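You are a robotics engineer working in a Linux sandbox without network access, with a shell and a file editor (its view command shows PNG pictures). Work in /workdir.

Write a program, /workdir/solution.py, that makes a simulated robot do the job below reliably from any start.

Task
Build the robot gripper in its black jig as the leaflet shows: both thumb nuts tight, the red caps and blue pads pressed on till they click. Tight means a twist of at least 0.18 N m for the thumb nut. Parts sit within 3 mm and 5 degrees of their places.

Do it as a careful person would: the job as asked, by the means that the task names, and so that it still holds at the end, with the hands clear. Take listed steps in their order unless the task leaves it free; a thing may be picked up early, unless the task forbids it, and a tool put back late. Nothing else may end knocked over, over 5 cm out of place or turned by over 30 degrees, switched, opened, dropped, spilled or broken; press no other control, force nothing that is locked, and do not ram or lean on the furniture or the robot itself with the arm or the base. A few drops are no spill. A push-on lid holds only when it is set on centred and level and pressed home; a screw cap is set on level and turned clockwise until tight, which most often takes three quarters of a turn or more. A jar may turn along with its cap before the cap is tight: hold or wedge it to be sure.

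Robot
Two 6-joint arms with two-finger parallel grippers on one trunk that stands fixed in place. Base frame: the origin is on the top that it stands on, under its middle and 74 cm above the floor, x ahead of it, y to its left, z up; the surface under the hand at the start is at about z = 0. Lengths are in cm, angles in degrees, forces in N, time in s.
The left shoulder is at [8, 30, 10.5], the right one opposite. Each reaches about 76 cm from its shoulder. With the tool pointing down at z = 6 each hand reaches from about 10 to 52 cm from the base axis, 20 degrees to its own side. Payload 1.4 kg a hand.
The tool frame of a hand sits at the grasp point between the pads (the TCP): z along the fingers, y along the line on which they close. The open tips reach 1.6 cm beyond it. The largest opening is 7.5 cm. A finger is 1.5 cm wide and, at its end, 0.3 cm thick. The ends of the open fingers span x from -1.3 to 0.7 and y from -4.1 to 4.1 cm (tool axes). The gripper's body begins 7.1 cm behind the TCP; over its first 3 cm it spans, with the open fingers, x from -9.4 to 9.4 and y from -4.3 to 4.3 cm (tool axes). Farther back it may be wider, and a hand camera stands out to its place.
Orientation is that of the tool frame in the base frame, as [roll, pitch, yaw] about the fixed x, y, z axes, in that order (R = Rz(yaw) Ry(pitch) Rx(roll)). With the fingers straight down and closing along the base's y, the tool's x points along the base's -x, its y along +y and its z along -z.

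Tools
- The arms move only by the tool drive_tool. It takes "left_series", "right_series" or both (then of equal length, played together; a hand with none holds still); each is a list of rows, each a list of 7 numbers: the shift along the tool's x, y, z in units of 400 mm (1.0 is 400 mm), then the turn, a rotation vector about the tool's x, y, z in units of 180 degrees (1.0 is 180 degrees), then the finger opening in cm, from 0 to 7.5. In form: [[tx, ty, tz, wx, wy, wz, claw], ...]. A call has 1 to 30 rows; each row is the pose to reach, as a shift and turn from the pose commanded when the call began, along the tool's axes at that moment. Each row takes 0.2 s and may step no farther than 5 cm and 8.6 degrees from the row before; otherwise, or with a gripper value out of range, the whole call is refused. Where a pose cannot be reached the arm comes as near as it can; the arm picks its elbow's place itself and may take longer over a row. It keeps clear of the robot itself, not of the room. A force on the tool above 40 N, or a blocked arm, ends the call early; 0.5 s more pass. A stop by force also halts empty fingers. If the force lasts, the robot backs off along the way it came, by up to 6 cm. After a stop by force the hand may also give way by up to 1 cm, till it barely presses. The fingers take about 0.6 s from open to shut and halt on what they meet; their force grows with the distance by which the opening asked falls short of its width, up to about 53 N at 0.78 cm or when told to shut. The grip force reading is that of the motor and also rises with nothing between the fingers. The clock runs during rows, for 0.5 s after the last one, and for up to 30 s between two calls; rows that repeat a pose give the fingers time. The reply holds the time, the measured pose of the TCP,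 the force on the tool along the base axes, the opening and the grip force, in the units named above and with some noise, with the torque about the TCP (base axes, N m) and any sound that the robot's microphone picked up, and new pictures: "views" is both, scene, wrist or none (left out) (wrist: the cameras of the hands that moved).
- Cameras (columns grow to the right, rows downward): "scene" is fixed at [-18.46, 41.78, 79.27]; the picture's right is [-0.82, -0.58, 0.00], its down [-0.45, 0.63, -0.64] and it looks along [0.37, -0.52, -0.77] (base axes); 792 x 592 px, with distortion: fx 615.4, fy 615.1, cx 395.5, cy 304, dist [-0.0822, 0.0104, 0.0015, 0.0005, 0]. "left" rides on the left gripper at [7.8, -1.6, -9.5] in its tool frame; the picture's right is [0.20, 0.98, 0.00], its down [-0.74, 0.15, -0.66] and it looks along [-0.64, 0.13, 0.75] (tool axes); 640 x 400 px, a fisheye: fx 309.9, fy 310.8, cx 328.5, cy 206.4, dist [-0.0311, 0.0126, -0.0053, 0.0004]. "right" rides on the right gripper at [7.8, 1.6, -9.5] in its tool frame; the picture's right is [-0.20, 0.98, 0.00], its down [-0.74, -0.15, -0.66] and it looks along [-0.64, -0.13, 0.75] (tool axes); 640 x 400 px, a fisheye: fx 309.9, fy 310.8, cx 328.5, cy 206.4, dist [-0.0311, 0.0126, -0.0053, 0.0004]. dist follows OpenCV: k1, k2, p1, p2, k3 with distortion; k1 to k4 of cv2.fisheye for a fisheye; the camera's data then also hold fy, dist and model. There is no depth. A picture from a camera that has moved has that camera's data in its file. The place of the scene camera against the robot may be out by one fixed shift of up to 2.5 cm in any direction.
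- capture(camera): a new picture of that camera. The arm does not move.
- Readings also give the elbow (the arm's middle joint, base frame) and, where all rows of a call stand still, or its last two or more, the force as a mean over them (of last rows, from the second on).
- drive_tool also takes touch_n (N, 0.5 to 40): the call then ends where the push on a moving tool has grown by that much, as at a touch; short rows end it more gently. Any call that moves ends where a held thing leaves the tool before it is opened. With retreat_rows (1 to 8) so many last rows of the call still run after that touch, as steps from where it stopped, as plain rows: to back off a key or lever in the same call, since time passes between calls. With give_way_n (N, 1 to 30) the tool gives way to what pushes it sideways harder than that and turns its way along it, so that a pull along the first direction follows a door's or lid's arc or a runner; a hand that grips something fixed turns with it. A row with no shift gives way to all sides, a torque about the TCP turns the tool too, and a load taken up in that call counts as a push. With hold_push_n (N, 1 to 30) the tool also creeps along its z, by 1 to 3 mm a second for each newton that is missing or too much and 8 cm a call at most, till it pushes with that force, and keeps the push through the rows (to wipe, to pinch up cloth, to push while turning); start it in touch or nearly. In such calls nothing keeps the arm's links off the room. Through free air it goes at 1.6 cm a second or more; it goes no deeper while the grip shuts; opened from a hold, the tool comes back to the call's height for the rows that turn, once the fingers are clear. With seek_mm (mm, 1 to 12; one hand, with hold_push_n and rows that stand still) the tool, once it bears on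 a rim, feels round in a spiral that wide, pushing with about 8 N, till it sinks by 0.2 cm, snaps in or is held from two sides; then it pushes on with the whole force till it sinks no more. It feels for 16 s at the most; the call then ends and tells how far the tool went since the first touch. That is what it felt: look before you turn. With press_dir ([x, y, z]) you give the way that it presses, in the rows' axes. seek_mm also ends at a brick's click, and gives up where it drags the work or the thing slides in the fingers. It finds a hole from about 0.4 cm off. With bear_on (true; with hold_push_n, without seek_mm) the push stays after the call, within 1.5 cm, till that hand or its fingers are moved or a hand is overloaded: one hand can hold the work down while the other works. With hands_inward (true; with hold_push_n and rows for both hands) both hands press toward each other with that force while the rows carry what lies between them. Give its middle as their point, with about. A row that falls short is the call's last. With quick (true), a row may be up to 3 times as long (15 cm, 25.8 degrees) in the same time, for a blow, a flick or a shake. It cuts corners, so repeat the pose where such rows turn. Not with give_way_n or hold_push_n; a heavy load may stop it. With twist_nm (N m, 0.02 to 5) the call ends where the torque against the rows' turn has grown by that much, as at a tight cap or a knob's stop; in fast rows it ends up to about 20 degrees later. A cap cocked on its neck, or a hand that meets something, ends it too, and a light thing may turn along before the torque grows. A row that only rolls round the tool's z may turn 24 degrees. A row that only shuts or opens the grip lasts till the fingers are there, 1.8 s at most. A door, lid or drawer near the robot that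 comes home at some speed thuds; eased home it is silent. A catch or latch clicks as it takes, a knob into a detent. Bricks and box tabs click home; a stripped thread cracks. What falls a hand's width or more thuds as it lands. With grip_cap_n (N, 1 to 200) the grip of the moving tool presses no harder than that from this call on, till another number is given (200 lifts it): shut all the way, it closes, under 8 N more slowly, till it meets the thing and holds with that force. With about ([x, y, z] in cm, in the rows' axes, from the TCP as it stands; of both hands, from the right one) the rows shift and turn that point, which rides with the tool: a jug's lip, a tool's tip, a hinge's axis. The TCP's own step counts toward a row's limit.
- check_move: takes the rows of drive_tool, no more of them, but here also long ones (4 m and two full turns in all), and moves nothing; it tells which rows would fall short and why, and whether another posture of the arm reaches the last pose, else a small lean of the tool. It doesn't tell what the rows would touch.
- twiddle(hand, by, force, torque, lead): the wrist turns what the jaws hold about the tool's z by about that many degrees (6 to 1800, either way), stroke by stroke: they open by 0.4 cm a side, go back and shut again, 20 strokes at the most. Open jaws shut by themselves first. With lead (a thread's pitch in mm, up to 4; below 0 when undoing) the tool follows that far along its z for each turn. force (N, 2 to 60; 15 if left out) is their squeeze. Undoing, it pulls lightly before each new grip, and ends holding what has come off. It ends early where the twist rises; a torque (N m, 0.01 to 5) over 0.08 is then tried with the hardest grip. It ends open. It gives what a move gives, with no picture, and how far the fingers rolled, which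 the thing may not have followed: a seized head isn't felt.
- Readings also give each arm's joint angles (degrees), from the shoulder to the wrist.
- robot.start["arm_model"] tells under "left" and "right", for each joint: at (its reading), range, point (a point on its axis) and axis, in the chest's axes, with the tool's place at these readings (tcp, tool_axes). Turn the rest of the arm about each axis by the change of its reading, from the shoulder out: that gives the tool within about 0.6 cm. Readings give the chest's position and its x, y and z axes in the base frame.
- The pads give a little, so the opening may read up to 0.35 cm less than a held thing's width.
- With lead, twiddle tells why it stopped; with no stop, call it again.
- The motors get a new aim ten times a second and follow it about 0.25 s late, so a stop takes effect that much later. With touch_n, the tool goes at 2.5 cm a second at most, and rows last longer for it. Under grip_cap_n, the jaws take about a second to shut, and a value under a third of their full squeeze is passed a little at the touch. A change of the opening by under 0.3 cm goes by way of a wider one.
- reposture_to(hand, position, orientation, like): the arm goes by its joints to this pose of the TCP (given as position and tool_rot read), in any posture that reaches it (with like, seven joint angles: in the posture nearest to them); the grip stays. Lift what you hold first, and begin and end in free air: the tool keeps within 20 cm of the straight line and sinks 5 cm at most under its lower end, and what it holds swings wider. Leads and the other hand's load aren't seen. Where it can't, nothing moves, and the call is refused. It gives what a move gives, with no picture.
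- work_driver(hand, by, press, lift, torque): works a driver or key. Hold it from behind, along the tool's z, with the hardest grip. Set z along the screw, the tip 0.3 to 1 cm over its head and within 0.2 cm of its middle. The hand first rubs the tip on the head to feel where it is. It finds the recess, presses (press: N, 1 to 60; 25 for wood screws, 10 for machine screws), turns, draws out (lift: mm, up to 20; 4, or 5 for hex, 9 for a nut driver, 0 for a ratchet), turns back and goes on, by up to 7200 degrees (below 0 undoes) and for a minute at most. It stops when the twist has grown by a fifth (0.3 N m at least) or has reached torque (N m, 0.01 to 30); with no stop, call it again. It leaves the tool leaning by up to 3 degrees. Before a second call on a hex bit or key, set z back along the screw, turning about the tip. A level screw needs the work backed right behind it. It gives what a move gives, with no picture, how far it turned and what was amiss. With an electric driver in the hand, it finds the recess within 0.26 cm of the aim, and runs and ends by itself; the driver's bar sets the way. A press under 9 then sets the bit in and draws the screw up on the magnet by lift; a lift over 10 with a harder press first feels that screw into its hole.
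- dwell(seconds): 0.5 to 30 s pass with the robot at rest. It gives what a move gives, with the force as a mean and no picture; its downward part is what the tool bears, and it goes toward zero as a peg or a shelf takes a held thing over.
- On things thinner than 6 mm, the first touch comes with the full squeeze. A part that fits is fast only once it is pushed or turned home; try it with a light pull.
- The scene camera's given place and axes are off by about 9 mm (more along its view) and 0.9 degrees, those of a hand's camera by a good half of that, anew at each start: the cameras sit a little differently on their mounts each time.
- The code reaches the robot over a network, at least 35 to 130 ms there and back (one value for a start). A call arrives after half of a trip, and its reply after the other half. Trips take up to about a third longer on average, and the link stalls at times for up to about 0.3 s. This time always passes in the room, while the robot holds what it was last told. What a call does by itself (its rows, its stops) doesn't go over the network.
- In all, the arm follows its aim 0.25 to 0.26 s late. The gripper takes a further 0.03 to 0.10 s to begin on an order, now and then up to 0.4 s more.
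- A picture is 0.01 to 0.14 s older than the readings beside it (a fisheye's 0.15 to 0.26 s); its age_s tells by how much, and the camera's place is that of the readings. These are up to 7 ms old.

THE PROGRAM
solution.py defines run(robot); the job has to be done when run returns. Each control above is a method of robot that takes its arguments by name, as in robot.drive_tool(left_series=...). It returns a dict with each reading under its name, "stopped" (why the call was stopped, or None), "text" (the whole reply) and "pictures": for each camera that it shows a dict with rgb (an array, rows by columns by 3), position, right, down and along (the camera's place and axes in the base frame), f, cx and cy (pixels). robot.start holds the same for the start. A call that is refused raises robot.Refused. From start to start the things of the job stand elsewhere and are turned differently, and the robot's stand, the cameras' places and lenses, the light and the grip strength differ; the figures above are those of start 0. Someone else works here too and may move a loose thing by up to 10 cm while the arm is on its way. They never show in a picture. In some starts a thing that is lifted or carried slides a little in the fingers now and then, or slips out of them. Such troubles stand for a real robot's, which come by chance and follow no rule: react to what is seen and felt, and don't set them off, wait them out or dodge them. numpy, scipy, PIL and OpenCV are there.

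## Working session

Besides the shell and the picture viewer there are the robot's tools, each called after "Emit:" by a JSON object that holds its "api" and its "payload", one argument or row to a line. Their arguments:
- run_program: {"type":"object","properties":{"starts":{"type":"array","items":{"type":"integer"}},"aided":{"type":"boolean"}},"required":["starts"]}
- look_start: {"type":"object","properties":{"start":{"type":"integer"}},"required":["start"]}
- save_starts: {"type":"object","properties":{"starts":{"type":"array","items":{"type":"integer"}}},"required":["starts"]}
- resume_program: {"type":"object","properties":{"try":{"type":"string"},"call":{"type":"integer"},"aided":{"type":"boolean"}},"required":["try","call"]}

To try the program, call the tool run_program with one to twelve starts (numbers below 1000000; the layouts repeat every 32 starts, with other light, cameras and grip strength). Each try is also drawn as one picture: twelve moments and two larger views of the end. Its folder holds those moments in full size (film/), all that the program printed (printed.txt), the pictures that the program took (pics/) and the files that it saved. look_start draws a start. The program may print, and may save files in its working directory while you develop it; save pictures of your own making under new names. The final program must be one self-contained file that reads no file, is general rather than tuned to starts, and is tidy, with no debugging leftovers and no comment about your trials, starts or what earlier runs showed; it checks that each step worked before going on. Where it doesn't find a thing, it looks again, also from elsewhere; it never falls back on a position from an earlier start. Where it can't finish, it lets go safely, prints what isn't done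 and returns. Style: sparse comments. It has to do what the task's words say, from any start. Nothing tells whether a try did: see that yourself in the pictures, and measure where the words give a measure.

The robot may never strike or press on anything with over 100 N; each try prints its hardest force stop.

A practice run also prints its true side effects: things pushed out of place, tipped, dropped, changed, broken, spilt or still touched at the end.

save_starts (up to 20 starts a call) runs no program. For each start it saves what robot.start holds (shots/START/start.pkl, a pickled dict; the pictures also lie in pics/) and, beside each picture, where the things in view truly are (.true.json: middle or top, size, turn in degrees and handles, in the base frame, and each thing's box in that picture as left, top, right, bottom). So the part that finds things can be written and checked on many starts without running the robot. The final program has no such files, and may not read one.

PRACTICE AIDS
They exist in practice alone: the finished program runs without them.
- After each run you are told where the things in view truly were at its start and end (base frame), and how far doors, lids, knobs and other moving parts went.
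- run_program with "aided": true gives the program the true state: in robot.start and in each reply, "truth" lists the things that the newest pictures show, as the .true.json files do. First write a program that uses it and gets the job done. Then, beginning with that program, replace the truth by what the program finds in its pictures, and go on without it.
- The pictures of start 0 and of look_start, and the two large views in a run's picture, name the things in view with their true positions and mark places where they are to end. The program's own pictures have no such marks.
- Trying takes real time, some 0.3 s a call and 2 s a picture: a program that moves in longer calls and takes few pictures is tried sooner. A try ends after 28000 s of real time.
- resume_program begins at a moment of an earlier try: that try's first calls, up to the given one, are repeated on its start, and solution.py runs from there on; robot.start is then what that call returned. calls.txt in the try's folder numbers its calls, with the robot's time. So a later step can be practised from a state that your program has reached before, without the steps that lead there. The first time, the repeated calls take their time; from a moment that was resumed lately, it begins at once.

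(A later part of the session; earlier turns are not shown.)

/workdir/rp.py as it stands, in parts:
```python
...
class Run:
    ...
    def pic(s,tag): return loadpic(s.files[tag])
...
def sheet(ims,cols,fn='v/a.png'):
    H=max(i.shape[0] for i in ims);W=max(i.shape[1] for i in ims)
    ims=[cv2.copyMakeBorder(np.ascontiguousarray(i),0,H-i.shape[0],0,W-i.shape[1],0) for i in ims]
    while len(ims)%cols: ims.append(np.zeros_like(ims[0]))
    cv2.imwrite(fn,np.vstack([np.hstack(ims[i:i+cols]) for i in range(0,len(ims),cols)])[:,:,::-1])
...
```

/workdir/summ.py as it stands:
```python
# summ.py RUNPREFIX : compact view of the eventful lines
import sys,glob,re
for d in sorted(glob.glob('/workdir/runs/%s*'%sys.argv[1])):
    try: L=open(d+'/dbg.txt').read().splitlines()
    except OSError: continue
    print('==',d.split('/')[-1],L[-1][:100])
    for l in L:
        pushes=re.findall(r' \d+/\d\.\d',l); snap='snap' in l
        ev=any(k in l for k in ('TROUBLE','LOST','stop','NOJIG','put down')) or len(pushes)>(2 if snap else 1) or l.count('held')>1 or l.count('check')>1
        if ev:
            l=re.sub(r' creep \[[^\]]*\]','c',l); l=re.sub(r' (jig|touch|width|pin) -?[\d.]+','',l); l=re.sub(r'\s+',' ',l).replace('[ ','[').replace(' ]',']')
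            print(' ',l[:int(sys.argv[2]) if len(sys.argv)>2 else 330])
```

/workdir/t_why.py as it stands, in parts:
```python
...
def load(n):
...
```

```bash
cd /workdir && python summ.py 029_start10 420; python summ.py 029_start14 420 | head -24
```

```text
== 029_start10 RESULT GAVE UP ('pad', 1) the place of the pad is out of reach
   put down left finger [-19. -21.] held 0.72 0.72 [-0.08 -0. 0.01] left [0.03 -0.07 -0.06 -0.01 0.11 0.07]
   [LOST [-0.58 -2.7 0.] 10.113364446904423 0.0] TROUBLE the right finger slipped out of the hand
   put down right finger [-8. -17.] held 0.65 0.65 [0.01 -0. 0.84] left [-0.23 -0.2 -0.04 -0.25 0.09 -0.31]
   [LOST [-1.67 -4.17 0.] 5.951115795456459 0.0] check 0.72 0.73 24 [-0.02 0.05 0.04] held 0.71 0.58 [-0.06 -0. -0.29]cc 4/0.0 [0.02 0.03 -0.02] check 0.69 0.67 24 [0.02 0.13 0.02] @234
   put down link [16. -9.] held 0.76 0.76 [0.04 0.05 -0.02] left [0.24 0.04 0.01 -0.13 0.32 0.02]
   [stop out of reach] TROUBLE out of reach
   put down cover [-41. 12.] held 0.53 0.80 [-0.57 0.17 -0.49] left [-0.04 0.04 0.08 -0.19 0.15 -0.3]
   [LOST [-0.07 -5.66 0.] 7.50240742869982 0.0] check 0.78 0.75 183 [0.05 -0.02 -0.27] held 0.78 0.79 [0.01 -0.03 -0.44]c 4/0.0 [0.02 0.09 -0.04] check 0.79 0.73 175 [0.02 0.07 0.] @466
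   [stop stopped in row 21 (left hand): the torque grew by the amount asked; the commanded pose is now the measured one] 2255 nip [0.1 0.35 0.21 0.27 0.41 0.34 0.38 0.41 0.45] 2460 twist 0.41 height -0.14 0.78 0.57 @559
   put down nut [-29. -12.] held 0.77 0.77 [-0.22 -0.14 -0.3] left [0.08 -0.07 -0.08 -0.25 0.22 -0.25]
   [LOST [-2.99 -6.89 0.] 7.789295613481559 0.0] check 0.72 0.73 51 [0.07 0.03 -0.02] held 0.74 0.75 [-0.02 -0.03 -0.36]c 4/0.0 [0.08 -0.08 0.03] check 0.73 0.73 51 [0.06 0.01 -0.11] @609
   [stop stopped in row 21 (left hand): the torque grew by the amount asked; the commanded pose is now the measured one] 2255 nip [0.29 0.2 0.27 0.3 0.35 0.46 0.5] 2460 twist 0.46 height -0.11 0.76 0.47 @686
  pad left p0 r0 s0 w1.5 [19. 7.] seen 0.73 0.82 held 0.78 0.79 [-0.02 -0.04 -0.05]cc 4/0.0 [0.12 -0.08 -0.05] heard: snap NOJIG check 0.81 0.81 49 [0.12 -0.05 -0.41] @715
   put down pad [13. -12.] held 0.80 0.82 [-0.16 -0.04 0.] left [0.03 -0.02 0.01 -0.15 0.18 -0.22]
   DROP pad [-3.94 7.8 3.26 -0.07 -0.18 -179.59] 754ccc 4/0.0 [-0.03 0.11 1.93] 3/0.5 [0.07 -0.42 0.93] held 0.48 0.78 [0.14 0.5 -9.14]
   put down pad [16. 12.]
   [stop stopped in row 8 (left hand): the held thing left the tool; the commanded pose is now the measured one]
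   [LOST [-2.31 6.53 0.] 12.086791735674215 0.0] TROUBLE the pad lies askew in the hand
  pad left p-15 r0 s0 w1.5 [-2. 7.] seen 0.71 0.79 perched [-2.41 7.44 2.13 -0.87 2.08 -1.74] held 0.40 0.73 [0.18 -0.55 2.1]c 4/0.0 [0.03 -0.01 1.14] 3/0.5 [-0.02 0.26 1.03] 9/0.0 [0.02 0.16 0.97] 
   [stop out of reach] 4/0.8 [-0.04 0.26 1.] held 0.75 0.79 [-0. -0. -0.18]c 4/0.0 [0.16 -0.04 0.23] 12/0.0 [0.2 -0.13 -0.22] 
   [stop out of reach] 6/0.5 [0.16 -0.03 -0.16] held 0.78 0.79 [0.02 -0.01 -0.11]cc 4/0.0 [0.03 -0.03 0.35] 12/0.0 [0.17 -0.11 -0.07] 
   [stop out of reach] 6/0.5 [0.17 -0.11 -0.06] held 0.77 0.80 [0. -0.01 -0.13]cc 4/0.0 [0.07 -0.02 1.22] 3/0.5 [0.02 -0.06 0.59] 12/0.0 [0.07 -0.14 -0.15] 
   [stop out of reach] 6/0.5 [0.08 -0.1 -0.12] 
   put down pad [13. 12.] held 0.74 0.76 [-0.01 -0.04 -0.03] left [0.49 -1.02 3.69 -1.35 -0.97 1.01] TROUBLE the pad does not go into its place
  pad left p-15 r0 s0 w1.5 [12. 13.] TROUBLE the pad is not where it was
   [stop stopped in row 1 (left hand): the force on the tool passed its limit at 48 N (the readings are from after the] TROUBLE the hand cannot get down to the table
  pad left p-15 r0 s0 w1.5 [16. 15.] seen 0.64 0.73 held 0.52 0.77 [0.22 -0.46 1.52] NOJIGc 4/0.0 [0.09 -0.09 -0.06] 12/0.0 [0.19 -0.13 -0.15] 
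   [stop out of reach] 6/0.5 [0.17 -0.05 -0.06] held 0.80 0.80 [0.01 -0.02 -0.11] NOJIGc 4/0.0 [0.15 -0.09 -0.08] 12/0.0 [0.19 -0.12 -0.12] 
   [stop out of reach] 6/0.5 [0.12 -0.01 -0.02] held 0.78 0.80 [0.01 0. -0.16] NOJIGc 4/0.0 [0.1 -0.04 -0.05] 12/0.0 [0.19 -0.12 -0.14] 
   [stop out of reach] 6/0.5 [0.15 -0.02 -0.05] held 0.79 0.79 [-0. -0.01 -0.13] NOJIGcc 4/0.0 [0.08 -0.08 -0.03] 12/0.0 [0.18 -0.11 -0.13] 
   [stop out of reach] 6/0.5 [0.16 0.01 -0.04] 
   put down pad [1. -15.] held 0.73 0.76 [0. -0. -0.03] left [-0.08 -0.12 0.52 -0.56 0.41 -0.18] TROUBLE the pad does not go into its place TROUBLE the place of the pad is out of reach TROUBLE the place of the pad is out of reach TROUBLE the place of the pad is out of reach TROUBLE the place of the pad is out of reach TROUBLE the place of the pad is out of reach TROUBLE the place of the pad is out of reach TROUBLE the 
== 029_start14 RESULT GAVE UP ('pin', 0) the pin does not go into its place
   put down palm [-20. -6.] held 0.72 0.72 [0.02 0.11 0.1] left [0.11 -0.22 0. -0.36 -0.17 0.11]
   [LOST [-9.94 -4.09 0.] 12.982439999493122 0.0] TROUBLE the palm slipped out of the hand
   [LOST [1.21 -4.2 0.] 6.657911488171065 0.0] check 0.59 0.59 27 [-0.02 0.01 0.] TROUBLE the pin fell beside its place
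  lying pin right p45 r10 s33 w0.8 [10. -32.] TROUBLE the lying pin is not where it was
   [stop stopped in row 1 (right hand): the force on the tool passed its limit at 40 N (the readings are from after the]cc 4/0.0 [-0.27 0.28 0.98] held 0.58 0.54 [-0.09 -0.05 0.01]ccc 4/0.0 [0.1 -0.17 1.35] 3/0.5 [0.02 -0.17 1.31] 12/0.0 [0. -0.22 1.26] 4/0.8 [-1.86 1.28 0.9] held 0.60 0.65 [-0.01 -0.01 -0.13]ccc 4/0.0 [0.14 -0.65 1.15] held 0.59 0.56 [-0.01 -0. 0.05]ccc 4/0.0 [0.15 -0.2 1.39] 3/0.5 [0.11 -0.32 1.32] 
   put down pin [4. -15.] held 0.42 0.42 [0.01 -0. -0.01] left [-0.14 -0.01 -0.09 0.15 0.07 -0.25] TROUBLE the pin does not go into its place TROUBLE the lying pin cannot be reached
   [stop stopped in row 1 (right hand): the arm was blocked; the commanded pose is now the measured one]cc 4/0.0 [-0.1 0.2 1.32] 3/0.5 [0.04 0.24 1.28] 12/0.0 [0.04 0.39 1.24] held 0.82 0.76 [0.01 0. 0.11]ccc 4/0.0 [0.18 -0.21 1.36] held 0.70 0.68 [-0. 0. 0.01]ccc 4/0.0 [-0.21 -0.03 1.19] 3/0.5 [-0.23 -0.05 1.18] 12/0.0 [-0.37 0.06 1.12] held 0.78 0.73 [-0.01 0.01 0.01]ccc 4/0.0 [-0.17 0.04 1.44] 3/0.5 [6.27 -3.67 -0.5
   put down pin [16. -12.] held 0.51 0.45 [0.01 -0.01 0.19] left [0. 0.06 -0.09 0.18 -0.03 -0.29] TROUBLE the pin does not go into its place TROUBLE the lying pin cannot be reached
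   [stop stopped in row 1 (left hand): the force on the tool passed its limit at 40 N (the readings are from after the]cc 4/0.0 [0.23 0.1 1.21] 3/0.5 [0.2 -0.02 1.19] 12/0.0 [0.19 -0.06 1.14] 4/0.8 [-0. -0.49 0.89] held 0.64 0.54 [-0.01 -0. 0.05]ccc 4/0.0 [3.9 4.29 0.95] held 0.74 0.71 [0.01 -0.01 0.09]ccc 4/0.0 [0.13 -0. 1.18] 3/0.5 [-0.09 -0.6 1.16] held 0.65 0.65 [-0.01 0.01 -0.01]ccc 4/0.0 [-0.2 -0.13 1.37] 3/0.5 [
   put down pin [-5. -15.] held 0.32 0.39 [0.02 -0.03 -0.44] left [-0.08 -0.06 -0.04 -0.13 -0.26 -0.15] TROUBLE the pin does not go into its place
   [stop stopped in row 1 (left hand): the force on the tool passed its limit at 40 N (the readings are from after the]cc 4/0.0 [-0.49 -0.54 1.01] held 0.69 0.62 [-0.02 0.02 -0.14]ccc 4/0.0 [0.06 0.29 1.27] held 0.72 0.74 [0. 0. 0.07]ccc 4/0.0 [0.07 0.32 1.26] held 0.61 0.65 [-0. 0. 0.04]ccc 4/0.0 [0.52 0.26 0.98] 
   put down pin [-2. -15.] held 0.48 0.45 [0.01 0. 0.07] left [0. 0.08 -0.06 -0.06 -0.16 -0.03] TROUBLE the pin does not go into its place
   [stop stopped in row 1 (left hand): the force on the tool passed its limit at 40 N (the readings are from after the]cc 4/0.0 [-0. 0.35 0.99] held 0.52 0.49 [-0.02 -0.01 -0.04]ccc 4/0.0 [-0.14 -0.14 1.29] 3/0.5 [-0.12 -0.24 1.31] 12/0.0 [-0.17 -0.2 1.27] 4/0.8 [-0.3 -0.09 1.28] held 0.73 0.73 [-0. -0.01 0.12]ccc 4/0.0 [0.03 0.05 1.4] 3/0.5 [0.06 -0.03 1.38] 12/0.0 [0.14 -0.04 1.33] 4/0.8 [0.17 -0.31 1.37] held 0.56 0
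   put down pin [-14. -6.] held 0.77 0.78 [-0.01 0.03 -0.18] left [-0.06 0. -0.04 -0.18 0. 0.15] TROUBLE the pin does not go into its place
   [stop stopped in row 1 (left hand): the force on the tool passed its limit at 41 N (the readings are from after the]cc 4/0.0 [-0.25 0.02 1.33] 3/0.5 [-0.2 0.12 1.33] 12/0.0 [-0.16 0.13 1.28] 4/0.8 [0.08 0.4 1.33] held 0.60 0.62 [-0.01 0. 0.24]ccc 4/0.0 [0.07 0.14 1.45] 3/0.5 [0.09 0.1 1.45] 12/0.0 [0.07 0.01 1.41] 4/0.8 [-2.1 -2.6 1.02] held 0.63 0.57 [-0.02 0.01 -0.18]ccc 4/0.0 [0.31 0.25 1.41] held 0.65 0.69 [-0. 
   put down pin [-5. -15.]
   [stop out of reach]
   put down pin [1. -15.]
   [stop out of reach]
   put down pin [-14. -9.]
   [stop out of reach]
   put down pin [-14. -9.]
   [stop out of reach]
```

```bash
cd /workdir && python summ.py 029_start21 300; python summ.py 029_start3 260;  python summ.py 029_start12 260; grep -c DROP runs/029_*/dbg.txt
```

```text
== 029_start21 RESULT GAVE UP ('pad', 1) the lying pad cannot be reached
   [LOST [-12.61 -19.55 0.] 6.031189859263279 4.11] TROUBLE the palm slipped out of the hand
   [stop stopped in row 2 (right hand): the held thing left the tool; the commanded pose is now the measured one] TROUBLE stopped in row 2 (right hand): the held thing left the tool; the commanded pose is now the measured one
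  palm right p0 r0 s0 w5.0 [-13. -21.] seen 0.71 0.79 held 0.73 0.73 [-0.01 0. -0.02]c 4/0.0 [-0.09 0.03 0.21] 3/0.5 [-0.04 0.09 -0.13] check 0.73 0.73 264 [-0.01 0.05 0.03] @75
   put down left finger [-23. -9.] held 0.67 0.67 [-0.01 0.21 2.4] left [-0.06 0.04 0.08 -0.22 0.27 -0.06]
   [LOST [-14. -2.71 0.] 12.989371957199115 0.0] TROUBLE the left finger slipped out of the hand
   put down left finger [-13. -23.] held 0.66 0.70 [-0.29 0.02 -1.11] left [0.28 0.16 -0.03 0.44 -0.17 -0.56]
   [LOST [6.03 -0.56 0.] 10.691103457709849 0.0] TROUBLE the pin slipped out of the hand
   put down lying pin [34. 9.] held 0.63 0.67 [0.07 0.03 -0.07] left [-0.09 0.04 -0.07 -0.14 -0.17 0.14]
   [LOST [33.9 6.43 0.] 5.758859450586155 0.0] TROUBLE the pin slipped out of the hand
   put down pin [40. 6.] held 0.58 0.65 [0.07 -0.02 -0.] left [-0.31 0. 0.04 0.2 -0.06 0.09]
   [LOST [2.56 -1.28 0.] 7.830548447042287 0.0] check 0.22 0.82 78 [0.12 0.1 0.34] [0.36 -0.08 1.16 11.52 -6.92 -1.15] held 0.43 0.74 [-0.15 0.08 -15.44] held 0.77 0.77 [0.02 -0.02 -0.28]c 4/0.0 [-0.12 0.11 1.47] 3/0.5 [-0.13 0.01 0.66] 12/0.0 [-0.15 0.06 0.4] 4/0.8 [-0.05 0.07 0.12] check 0.78 0.83 8
   [LOST [-0.31 -5.45 0.] 8.84425976625456 0.0] check 0.28 0.57 157 [-0.04 -0.03 -0.19] [-0.33 0.23 1.83 -8.64 2.77 2.92] TROUBLE the cover fell beside its place
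   [LOST [-0.96 -3.26 0.] 9.52470214397685 0.0] TROUBLE the nut slipped out of the hand
  upturned nut left p45 r0 s0 w2.5 [-13. 13.] seen 0.63 0.67 TROUBLE the upturned nut turns out to be a lying nut
   put down nut [13. 0.] held 0.54 0.70 [0.03 0.02 0.19] left [0.09 0.1 0.1 0.11 -0.31 -0.27]
   [stop stopped in row 21 (right hand): the torque grew by the amount asked; the commanded pose is now the measured on] 2255 nip [0.2 0.26 0.19 0.35 0.39 0.31 0.39 0.44 0.39 0.42 0.58] 2460 twist 0.42 height -0.17 0.76 0.39 @679
   [stop stopped in row 20 (left hand): the torque grew by the amount asked; the commanded pose is now the measured one] 2255 nip [0.14 0.26 0.35 0.34 0.4 0.5] 2460 twist 0.40 height -0.11 0.78 0.42 @773
   [LOST [1.84 -0.5 0.] 11.287408419634549 0.0] TROUBLE the pad slipped out of the hand TROUBLE the lying pad cannot be reached
  pad right p8 r0 s0 w1.5 [3. 5.] TROUBLE the pad is not where it was
  pad left p37 r-20 s-33 w1.5 [0. 0.] TROUBLE the pad is not where it was TROUBLE the lying pad cannot be reached TROUBLE the lying pad cannot be reached TROUBLE the lying pad cannot be reached TROUBLE the lying pad cannot be reached TROUBLE the lying pad cannot be reached
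  lying pad left p0 r-20 s18 w1.8 [1. 0.] seen 0.65 0.77 perched [0.6 0.01 0.86 -0.26 -0.02 -47.] TROUBLE there is no room for the hand TROUBLE the lying pad cannot be reached TROUBLE the lying pad cannot be reached TROUBLE the lying pad cannot be reached TROUBLE the lying pad cannot be reached TROUBL
== 029_start3 RESULT DONE
   [LOST [-31.06 -3.05 0.] 12.39568486493786 0.0] TROUBLE the palm slipped out of the hand
   [LOST [-3.7 4.36 0.] 4.3303407085551555 0.0] check 0.73 0.74 235 [-0.06 -0. -0.06] held 0.68 0.68 [-0.04 -0.11 -0.32]c 4/0.0 [-0.01 0.01 0.02] check 0.73 0.74 268 [-0.05 -0.03 0.12] @110
   [LOST [9.12 -3.74 0.] 10.645717358257409 0.0] TROUBLE the pin slipped out of the hand
   put down pin [16. -9.] held 0.79 0.78 [-0.05 -0.02 -0.11] left [0.01 -0.15 -0.17 -0.68 -1.47 -0.38]
  pin right p0 r0 s0 w0.8 [24. 6.] seen 0.66 0.75 held 0.76 0.57 [-0.14 -0.06 -0.12]cc 4/0.0 [-0.01 0. -0.11] check 0.72 0.72 26 [-0.02 0.06 0.01] @214 TROUBLE the lying pin cannot be reached
   [stop stopped in row 21 (left hand): the torque grew by the amount asked; the commanded pose is now the measured one] 2255 nip [0.26 0.27 0.21 0.23 0.33 0.42 0.55] 2460 twist 0.42 height -0.13 0.75 0.42 @463
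   [LOST [-2.85 -7.1 0.] 7.97873433488611 0.0] check 0.76 0.77 51 [-0. 0.04 -0.04] held 0.80 0.80 [0.09 -0. -0.38]c 4/0.0 [-0.01 0.04 -0.03] check 0.77 0.78 51 [0.02 -0.03 -0.12] @496
   [stop stopped in row 20 (left hand): the torque grew by the amount asked; the commanded pose is now the measured one] 2255 nip [0.18 0.22 0.42 0.29 0.36 0.44 0.5] 2460 twist 0.44 height -0.00 0.79 0.78 @570
  pad right p15 r0 s0 w1.5 [36. 9.] seen 0.75 0.84 held 0.82 0.83 [-0.04 -0.08 -0.22]c 4/0.0 [-0.15 0.12 1.38] 3/0.5 [-0.17 0.14 1.28] 9/0.0 [-0.14 0.17 1.23] 4/0.8 [-0.15 0.35 1.3] held 0.81 0.83 [-0. 0.02 0.26]ccc 4/0.0 [0.04 0.03 0.] heard: snap check 0.84 0.
   [LOST [1.11 10.91 0.] 10.157983996857268 0.0 heard: snap] TROUBLE the pad slipped out of the hand
   [LOST [-9.98 -0.06 0.] 9.151337410832195 0.0 heard: snap] TROUBLE the cap slipped out of the hand
  lying cap left p0 r0 s0 w1.5 [-12. 1.] seen 0.73 0.81 TROUBLE the lying cap turns out to be a cap
== 029_start12 RESULT DONE
   put down left finger [-32. 4.] held 0.71 0.71 [0.11 0.07 0.17] left [-0. -0.02 0.03 0.05 -0.08 0.09]
  right finger left p15 r0 s0 w1.6 [-21. 6.] seen 0.62 0.69 held 0.73 0.73 [0.01 -0.07 -0.19]c 4/0.0 [0.04 -0.01 0.15] 3/0.5 [0.02 -0.06 0.1] check 0.75 0.75 240 [-0.01 0. -0.38] @126
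   [LOST [-4.63 -5.41 0.] 6.677555626981317 0.0] check 0.62 0.64 26 [-0.07 -0.01 -0.02] held 0.59 0.66 [-0.11 -0.07 0.03]c 4/0.0 [-0.05 0.01 -0.08] check 0.59 0.62 27 [-0.08 -0.03 -0.02] @226
   put down cover [-47. -9.] held 0.77 0.77 [0.07 -0.03 0.09] left [0.07 -0.01 0.04 -0.14 0.07 0.23]
   [LOST [-36.18 -0.91 0.] 12.003817671088997 0.0 heard: thud] TROUBLE the cover slipped out of the hand
   [stop stopped in row 21 (right hand): the torque grew by the amount asked; the commanded pose is now the measured on] 2255 nip [0.14 0.36 0.25 0.32 0.39 0.31 0.43 0.55] 2460 twist 0.43 height -0.06 0.79 0.41 @457
   [LOST [-27.45 13.91 0.] 13.319046370443704 0.0] TROUBLE the nut slipped out of the hand
   put down lying nut [-29. 3.] held 0.66 0.66 [-0.1 -0.05 -0.36] left [0.06 -0.05 -0.06 -0.37 -0.5 -0.18]
   put down nut [-35. 6.] held 0.67 0.70 [-0.07 -0.04 0.43] left [0.18 0.02 -0.6 0.07 -2.04 -0.13]
   [stop stopped in row 21 (left hand): the torque grew by the amount asked; the commanded pose is now the measured one] 2255 nip [0.31 0.21 0.26 0.3 0.56 0.45] 2460 twist 0.45 height -0.01 0.73 0.73 @627
   [LOST [-3.82 7.65 0.] 5.287634870794038 0.0 heard: snap] check 0.83 0.82 41 [0.05 0.08 0.29] held 0.83 0.83 [-0.01 -0.06 0.]c 4/0.0 [-0.01 -0.02 -0.06] heard: snap check 0.84 0.84 39 [0.01 -0.07 0.09] @684
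   [LOST [-0.88 4.26 0.] 8.819069671954644 0.0 heard: snap] check 0.29 0.29 27 [0.05 0.13 0.] [-0.02 0.05 0.27 -0.21 -0.2 0.] TROUBLE the cap fell beside its place
   put down upturned cap [31. 3.] held 0.61 0.64 [0.01 0.01 -0.23] left [-0.08 -0.03 0.03 -0.1 0.18 -0.07]
   put down lying cap [40. -9.] held 0.66 0.66 [0.05 0.01 -0.18] left [0.08 0.09 -0.12 -0.29 -0.42 -0.38]
   put down cap [40. -6.] held 0.76 0.79 [-0.01 0.01 0.24] left [0.13 -0.09 -0.45 -0.31 -1.06 0.09]
  cap right p0 r0 s0 w1.5 [-13. 0.] seen 0.75 0.83 held 0.74 0.77 [0.07 -0. 0.07]c 4/0.0 [-0.04 0.07 0.61] 3/0.5 [0.05 0.1 -0.02] 12/0.0 [0.08 0.04 -0.12] heard: snap check 0.68 0.66 28 [0.06 0.04 0.03] @837
runs/029_start10/dbg.txt:5
runs/029_start12/dbg.txt:5
runs/029_start14/dbg.txt:2
runs/029_start2/dbg.txt:2
runs/029_start21/dbg.txt:6
runs/029_start3/dbg.txt:6
runs/029_start5/dbg.txt:3
runs/029_start9/dbg.txt:2
```

```bash
cd /workdir && for r in 017 018 019 020 022 025; do grep -H -B1 "LOST\|held thing left" runs/${r}_*/dbg.txt 2>/dev/null | cut -c1-230; done; grep -l "left the tool" runs/026*/calls.txt runs/026*/printed.txt 2>/dev/null; head -5 runs/026_start289/calls.txt | cut -c1-200; ls runs | cut -c1-3 | uniq -c | tr '\n' ' '
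```

```text
runs/017_start1/dbg.txt-left finger right p8 r0 s0 w1.6 [-23.  12.] seen 0.67 0.75 touch -0.09 width 1.54
runs/017_start1/dbg.txt:   [LOST [-22.02  10.53   0.  ] 5.80816862811264 0.0 ] TROUBLE the left finger slipped out of the hand
runs/017_start1/dbg.txt-left finger right p15 r0 s0 w1.6 [-22.  14.] seen 0.67 0.75 touch -0.08 width 1.54
runs/017_start1/dbg.txt:   [stop stopped in row 3 (right hand): the held thing left the tool; the commanded pose is now the measured one]
runs/017_start1/dbg.txt:   [LOST [-22.14  11.87   0.  ] 7.668591834532765 0.0 ] TROUBLE the left finger slipped out of the hand
--
runs/017_start12/dbg.txt-tighten right 205.0 jig 0.82 205  410  615  820  1025  1230  1435  1640  1845  2050  2255 
runs/017_start12/dbg.txt:   [stop stopped in row 18 (right hand): the held thing left the tool; the commanded pose is now the measured one] 2460  nip [0.13 0.44 0.29 0.34 0.35] 2665 
runs/018_start10/dbg.txt-cover left p22 r0 s18 w5.0 [-46.   4.] seen 0.68 0.76 touch 0.00 width 4.94
runs/018_start10/dbg.txt:   [stop stopped in row 4 (left hand): the held thing left the tool; the commanded pose is now the measured one]
runs/018_start10/dbg.txt:   [LOST [-46.96   6.18   0.  ] 5.454814184639529 0.0 ] TROUBLE the cover slipped out of the hand
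runs/020_start224/dbg.txt-right finger right p-15 r0 s0 w1.6 [-23.  11.] seen 0.53 0.62 touch 0.07 width 1.54
runs/020_start224/dbg.txt:   [stop stopped in row 7 (right hand): the held thing left the tool; the commanded pose is now the measured one]
runs/020_start224/dbg.txt:   [LOST [-21.34   9.92   0.  ] 10.851469805250527 0.0 ] TROUBLE the right finger slipped out of the hand
--
runs/020_start239/dbg.txt-palm left p0 r0 s0 w5.0 [-27.   5.] seen 0.64 0.72 touch -0.01 width 4.97
runs/020_start239/dbg.txt:   [stop stopped in row 9 (left hand): the held thing left the tool; the commanded pose is now the measured one]
runs/020_start239/dbg.txt:   [LOST [-21.24   5.31   0.  ] 12.20157507569129 0.0 heard: thud] TROUBLE the palm slipped out of the hand
--
runs/020_start239/dbg.txt-left finger left p0 r0 s0 w1.6 [-35.   6.] seen 0.57 0.65 touch -0.01 width 1.54
runs/020_start239/dbg.txt:   [LOST [-10.63   7.37   0.  ] 6.038608873529187 0.0 ] TROUBLE the left finger slipped out of the hand TROUBLE no left finger is to be found TROUBLE no left finger is to be found TROUBLE no left finger i
runs/025_start261/dbg.txt-  put down [-25. -12.] held 0.70 0.71 [0.01 0.03 2.45]
runs/025_start261/dbg.txt:   [stop stopped in row 1 (left hand): the held thing left the tool; the commanded pose is now the measured one]
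runs/025_start261/dbg.txt:   [LOST [-24.54  -9.25   0.  ] 2.9505033251417934 0.0 ] TROUBLE the right finger slipped out of the hand
--
runs/025_start263/dbg.txt-left finger left p15 r0 s0 w0.8 [-39.  23.] seen 0.47 0.68 width 0.68
runs/025_start263/dbg.txt:   [LOST [-41.08  18.91   0.  ] 6.793569150942277 0.0 ] TROUBLE the left finger slipped out of the hand
--
runs/025_start263/dbg.txt-right finger right p0 r0 s0 w1.6 [-16.   5.] seen 0.66 0.73 touch -0.01 width 1.56
runs/025_start263/dbg.txt:   [LOST [-3.06  5.42  0.  ] 6.196810137607896 0.0 ] TROUBLE the right finger slipped out of the hand
--
runs/025_start270/dbg.txt-nut left p0 r0 s0 w2.5 [-26.   8.] seen 0.67 0.76 touch -0.00 width 2.39
runs/025_start270/dbg.txt:   [LOST [-26.15   8.17   0.  ] 6.291854604193073 0.0 ] TROUBLE the nut slipped out of the hand
1 4.0 s drive_tool
2 5.4 s drive_tool
3 12.1 s drive_tool
4 16.8 s drive_tool
5 20.7 s drive_tool
      1 002       1 004       2 005       3 006       2 007       4 008      12 009       1 010       1 011       1 012       1 013       1 014       2 015      12 016       6 017      12 018       4 019      12 020       4 021       1 022      10 023      10 024      12 025      12 026       6 027       4 028       8 029 
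```

```bash
cd /workdir && cat rp.py; python - <<'E'
import pickle
from rp import *
L=pickle.load(open('/workdir/runs/029_start10/log.pkl','rb'))
for n,name,kw,r,t in L['calls']:
    h=[l for l in r.get('text','').splitlines() if l.startswith('heard')]
    if 745<n<800: print(n,name,{k:v for k,v in kw.items() if 'series' not in k and k!='press_dir'},np.round(r.get('left_position',0),1),r.get('left_grip_width'),r.get('left_contact_force'),h,(r.get('stopped') or '')[:50])
E
```

```text
from geom import *
import pickle,json,glob,os,time,sys
from collections import Counter
np.set_printoptions(precision=2,suppress=True,linewidth=200)
def loadpic(fn):
    d=json.load(open(fn[:-4]+'.json')); d['rgb']=cv2.imread(fn)[:,:,::-1].copy(); return d
class Run:
    def __init__(s,name):
        s.dir=name if os.path.isdir(name) else sorted(glob.glob(f'/workdir/runs/{name}'))[-1]
        s.log=pickle.load(open(s.dir+'/log.pkl','rb'))
        files=sorted((f for f in glob.glob(s.dir+'/pics/*.png') if not os.path.basename(f).startswith('000')),key=lambda f:int(os.path.basename(f).split('_')[0]))
        s.files={}
        tags=[]
        for n,name,kw,r,t in s.log['calls']:
            if name=='capture': tags.append((n,kw['camera']))
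            elif kw.get('views')=='wrist': tags+= [(n,h) for h in ('left','right') if h+'_series' in kw]
        files=files[len(files)-len(tags):]
        s.files=dict(zip(tags,files)); s.calls={c[0]:c for c in s.log['calls']}
    def pic(s,tag): return loadpic(s.files[tag])
    def scout(s):
        class R: pass
        r=R(); r.start=dict(s.log['calls'][0][3]); r.start['pictures']={c:loadpic(f'{s.dir}/pics/000_{c}.png') for c in ('scene','left','right') if os.path.exists(f'{s.dir}/pics/000_{c}.png')}
        sc=Scout(r); sc.cal.adopt(s.log['x']); sc.cal.cov=s.log['cov']; sc.cal.prior=np.linalg.inv(sc.cal.cov); sc.cal.mean=sc.cal.x.copy(); return sc
    def view(s,sc,k):
        tag,state,width,x,held=s.log['views'][k]
        arm=sc.arms[state[0]]; rep=dict(s.calls[tag[0]][3]); rep['pictures']={tag[1]:s.pic(tag)}
        arm.note(rep); arm.other.note(rep); arm.lash=state[2]; arm.held=held and Thing(*held)
        v=View(arm); v.tag=tag; return v
def sheet(ims,cols,fn='v/a.png'):
    H=max(i.shape[0] for i in ims);W=max(i.shape[1] for i in ims)
    ims=[cv2.copyMakeBorder(np.ascontiguousarray(i),0,H-i.shape[0],0,W-i.shape[1],0) for i in ims]
    while len(ims)%cols: ims.append(np.zeros_like(ims[0]))
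    cv2.imwrite(fn,np.vstack([np.hstack(ims[i:i+cols]) for i in range(0,len(ims),cols)])[:,:,::-1])
import geom
Thing.__setstate__=lambda t,d:(t.__dict__.update(d),setattr(t,'shape',SHAPES[t.kind])) and None
class _U(pickle.Unpickler):
    def persistent_load(s,n): return getattr(geom,n,None) or geom.Scout
def cks(name):
    d=sorted(glob.glob(f'/workdir/runs/{name}'))[-1]
    return sorted(glob.glob(d+'/ck_*.pkl'),key=lambda f:int(f.split('_')[-1][:-4]))
def ck(name,k=0): return _U(open(cks(name)[k],'rb')).load()
WANTED=["palm","left finger","right finger","rack","cover"]+["link"]*4+["nut","pad"]*2+["cap"]*4
_ck0=ck
def ck(name,k=0):
    s=_ck0(name,k); b=s.bench
    if not hasattr(b,'upset'):
        b.upset,b.dropped=set(),False
        for t in b.loose: t.racked=t.kind=='pin'
    return s
Arm.bare=np.zeros(2)
_ck1=ck
def ck(name,k=0):
    s=_ck1(name,k); s.bench.leaflet.shape=SHAPES['leaflet']; return s
746 drive_tool {'views': 'none'} [39.6 34.   2.3] 2.81 [3.9, -2.2, -1.0] [] 
747 drive_tool {'views': 'none'} [39.5 34.   2.3] 2.81 [1.3, -1.7, -1.2] [] 
748 drive_tool {'views': 'none', 'grip_cap_n': 200} [39.5 34.   2.3] 1.43 [1.7, -0.6, 0.0] [] 
749 drive_tool {'views': 'none'} [39.3 34.   2.8] 1.43 [0.4, -0.9, -1.1] [] 
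750 drive_tool {'views': 'none'} [39.4 33.3  6.2] 1.43 [0.2, 0.8, -1.3] [] 
751 drive_tool {'views': 'wrist'} [13.8 35.9  7.4] 1.43 [-1.0, -1.0, -0.3] [] 
752 drive_tool {'views': 'none'} [13.7 35.9  6.5] 1.43 [-0.1, -0.9, 1.9] [] 
753 drive_tool {'views': 'none'} [13.6 35.9  6.1] 1.43 [-0.8, 0.6, 0.6] [] 
754 drive_tool {'views': 'none'} [13.6 36.   6.1] 2.91 [-0.5, -0.6, -0.5] [] 
755 drive_tool {'views': 'none'} [13.4 35.9  6.4] 1.4 [-0.1, 0.3, 1.9] [] 
756 drive_tool {'views': 'none'} [13.5 35.9  6.4] 1.4 [-2.5, -0.6, 3.6] [] 
757 drive_tool {'views': 'none'} [13.6 36.   6.3] 1.4 [1.6, -1.2, 5.9] [] 
758 drive_tool {'views': 'none'} [13.5 36.   6.2] 1.4 [1.0, -1.4, 11.1] [] 
759 drive_tool {'views': 'none'} [13.5 36.   6.2] 1.4 [-0.3, -3.1, 15.7] [] 
760 drive_tool {'views': 'none'} [13.5 36.1  6.2] 1.4 [-0.9, -2.2, 11.9] [] 
761 drive_tool {'views': 'none'} [13.5 36.1  6.2] 1.4 [-1.5, -2.4, 13.1] [] 
762 drive_tool {'views': 'none'} [13.5 36.1  6.2] 1.38 [-0.1, -1.3, 14.0] [] 
763 drive_tool {'views': 'none'} [13.6 36.1  6.2] 1.38 [-2.7, -1.8, 16.2] [] 
764 drive_tool {'views': 'none'} [13.5 36.1  6.2] 1.38 [-1.9, -2.5, 22.5] [] 
765 drive_tool {'views': 'none'} [13.5 36.2  6.2] 1.38 [-3.7, -3.4, 17.2] [] 
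766 drive_tool {'views': 'none'} [13.5 36.1  6.2] 1.38 [-0.8, -0.3, 14.4] [] 
767 drive_tool {'views': 'none'} [13.5 36.1  6.2] 1.38 [-0.4, -0.5, 16.9] [] 
768 drive_tool {'views': 'none'} [13.4 36.1  6.1] 1.38 [-4.2, -2.0, 17.9] [] 
769 drive_tool {'views': 'none'} [13.5 36.1  6. ] 1.38 [-2.9, 0.1, 24.0] [] 
770 drive_tool {'views': 'none', 'hold_push_n': 4} [13.6 36.   6.2] 1.38 [-3.1, -0.2, 9.6] [] 
771 drive_tool {'views': 'none', 'hold_push_n': 3} [14.1 35.7  5.1] 1.38 [-4.2, 3.3, 1.9] [] 
772 drive_tool {'views': 'none'} [14.1 35.7  5.1] 1.38 [-4.0, 0.8, 1.1] [] 
773 drive_tool {'views': 'none'} [14.1 35.7  6.2] 1.38 [-3.4, 1.8, 1.0] [] 
774 drive_tool {'views': 'wrist'} [14.2 35.7  6.8] 1.38 [-3.7, 0.6, -2.8] [] 
775 drive_tool {'views': 'wrist'} [25.2 47.2 12.4] 0.0 [-0.6, -0.8, -0.5] [] stopped in row 8 (left hand): the held thing left 
776 drive_tool {'views': 'wrist'} [15.3 43.9 13. ] 7.49 [1.6, 0.3, 1.5] [] 
777 drive_tool {'views': 'wrist'} [16.  35.9  8.7] 2.81 [0.3, -0.3, 1.1] [] 
778 drive_tool {'views': 'none'} [15.3 36.4  6.4] 2.81 [-1.8, -1.1, -0.7] [] 
779 drive_tool {'views': 'none'} [15.3 36.4  6.5] 2.81 [-1.6, -1.3, -1.8] [] 
780 drive_tool {'views': 'none'} [15.7 36.5  6.8] 2.81 [3.0, -1.2, 0.4] [] 
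781 drive_tool {'views': 'none'} [15.5 36.4  6.8] 2.81 [-2.1, -0.5, -0.5] [] 
782 drive_tool {'views': 'none'} [15.4 36.4  6.7] 2.81 [1.2, 0.8, 0.0] [] 
783 drive_tool {'views': 'none'} [14.9 36.6  4.8] 2.81 [1.0, -1.0, 0.5] [] 
784 drive_tool {'views': 'none'} [15.  36.6  4.7] 2.81 [-2.1, 0.7, -1.1] [] 
785 drive_tool {'views': 'none'} [14.9 36.7  4.7] 2.81 [0.3, -0.5, 0.2] [] 
786 drive_tool {'views': 'none'} [15.  36.8  4.8] 2.81 [0.2, -0.2, -0.4] [] 
787 drive_tool {'views': 'none', 'grip_cap_n': 200} [15.  36.8  4.8] 1.43 [-1.0, -0.4, 0.3] [] 
788 drive_tool {'views': 'none'} [15.1 36.9  6.6] 1.43 [0.4, -0.4, -1.5] [] 
789 drive_tool {'views': 'none'} [15.8 36.3  8.8] 1.43 [-1.8, 2.0, -2.2] [] 
790 drive_tool {'views': 'wrist'} [14.2 35.9  7. ] 1.43 [1.0, 0.4, -0.7] [] 
791 drive_tool {'views': 'none'} [13.8 35.8  5.7] 1.43 [0.9, -1.3, 0.9] [] 
792 drive_tool {'views': 'none'} [13.7 36.   5.6] 1.43 [0.3, -1.0, 0.2] [] 
793 drive_tool {'views': 'none'} [13.5 36.   5.4] 1.43 [0.3, -1.1, 1.5] [] 
794 drive_tool {'views': 'none'} [13.6 35.9  5.1] 1.43 [-0.4, 2.2, 2.0] [] 
795 drive_tool {'views': 'none'} [13.6 35.9  5. ] 1.43 [0.1, 0.3, -0.3] [] 
796 drive_tool {'views': 'none', 'hold_push_n': 4} [13.7 36.   4.7] 1.43 [0.7, -0.5, 6.3] [] 
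797 drive_tool {'views': 'none', 'hold_push_n': 3} [13.5 36.1  4.6] 1.43 [-1.2, -1.1, 3.9] [] 
798 drive_tool {'views': 'none', 'hold_push_n': 9} [13.6 36.1  4.6] 1.43 [0.2, -0.1, 9.8] [] 
799 drive_tool {'views': 'none', 'hold_push_n': 4} [13.4 36.1  4.6] 1.43 [1.5, -0.1, 4.3] [] 
```

```bash
cd /workdir && python - <<'E'
from rp import *
r=Run('029_start10')
tags=[t for t in r.files if 750<t[0]<890]
print(tags)
ims=[]
for t in tags[:12]:
    im=r.pic(t)['rgb'][::-1,::-1].copy(); cv2.putText(im,str(t[0]),(5,25),0,0.9,(255,255,0),2); ims.append(cv2.resize(im,None,fx=.75,fy=.75))
sheet(ims,3)
E
```

```text
[(751, 'left'), (774, 'left'), (775, 'left'), (776, 'left'), (777, 'left'), (790, 'left'), (802, 'left'), (813, 'left'), (829, 'left'), (846, 'left'), (847, 'left'), (854, 'left'), (855, 'left'), (867, 'left'), (881, 'left')]
```

View /workdir/v/a.png

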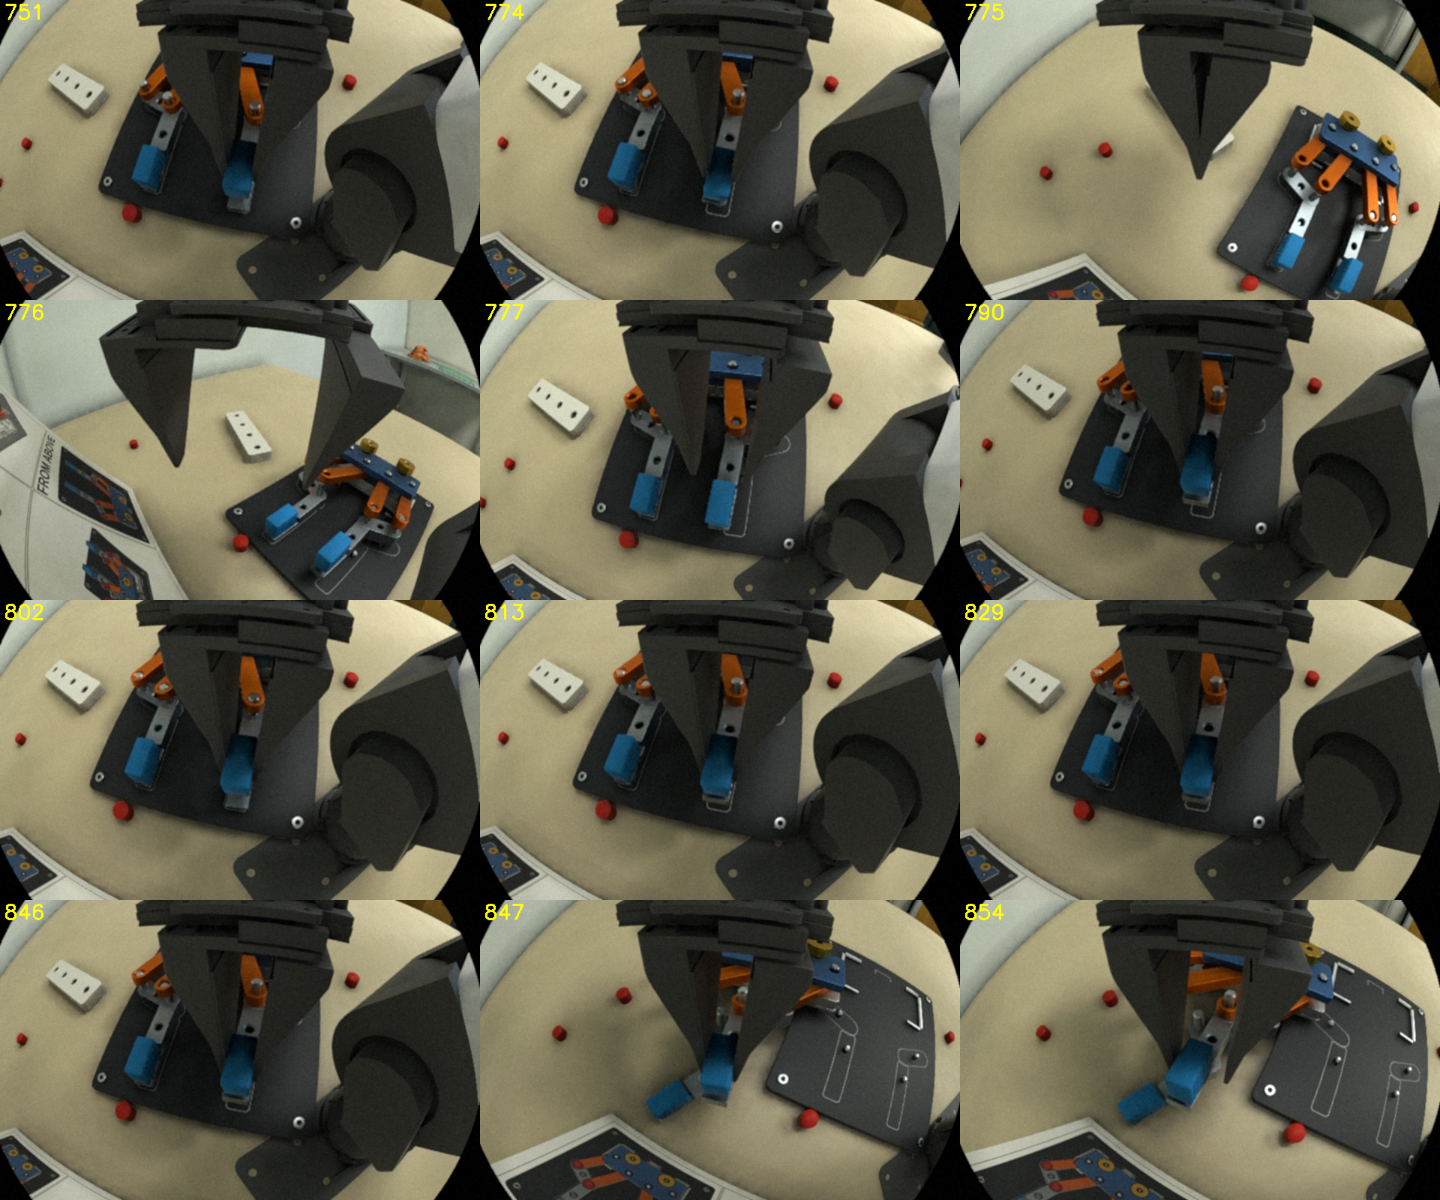

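```bash
cd /workdir && python - <<'E'
from rp import *
ims=[]
for name,lo,hi,n in (('029_start2',216,262,6),('029_start9',254,300,3),('029_start5',386,400,3)):
    r=Run(name)
    tags=[t for t in r.files if lo<t[0]<hi]
    print(tags)
    for t in tags[:n]:
        im=r.pic(t)['rgb'][::-1,::-1].copy(); cv2.putText(im,name[4:]+' '+str(t[0]),(5,25),0,0.9,(255,255,0),2); ims.append(im)
sheet(ims,3)
E
```

```text
[(218, 'right'), (219, 'right'), (220, 'right'), (221, 'right'), (222, 'right'), (224, 'right'), (225, 'right'), (226, 'right'), (227, 'right'), (228, 'right'), (229, 'right'), (230, 'right'), (231, 'right'), (232, 'right'), (234, 'left'), (236, 'right'), (237, 'right'), (245, 'right')]
[(257, 'right'), (258, 'right'), (259, 'right'), (260, 'right'), (261, 'right'), (263, 'right'), (264, 'right'), (265, 'right'), (266, 'right'), (267, 'right'), (268, 'right'), (269, 'right'), (270, 'right'), (271, 'right'), (273, 'left'), (274, 'left'), (275, 'left'), (277, 'right'), (278, 'right'), (279, 'right'), (280, 'right'), (281, 'right'), (282, 'right'), (284, 'right'), (285, 'right'), (286, 'right'), (287, 'right'), (288, 'right'), (289, 'right'), (292, 'right'), (293, 'right'), (294, 'right'), (295, 'right'), (297, 'right'), (298, 'right'), (299, 'right')]
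[(389, 'right'), (390, 'right'), (391, 'right'), (392, 'right'), (393, 'right'), (394, 'right'), (396, 'right'), (397, 'right'), (398, 'right')]
```

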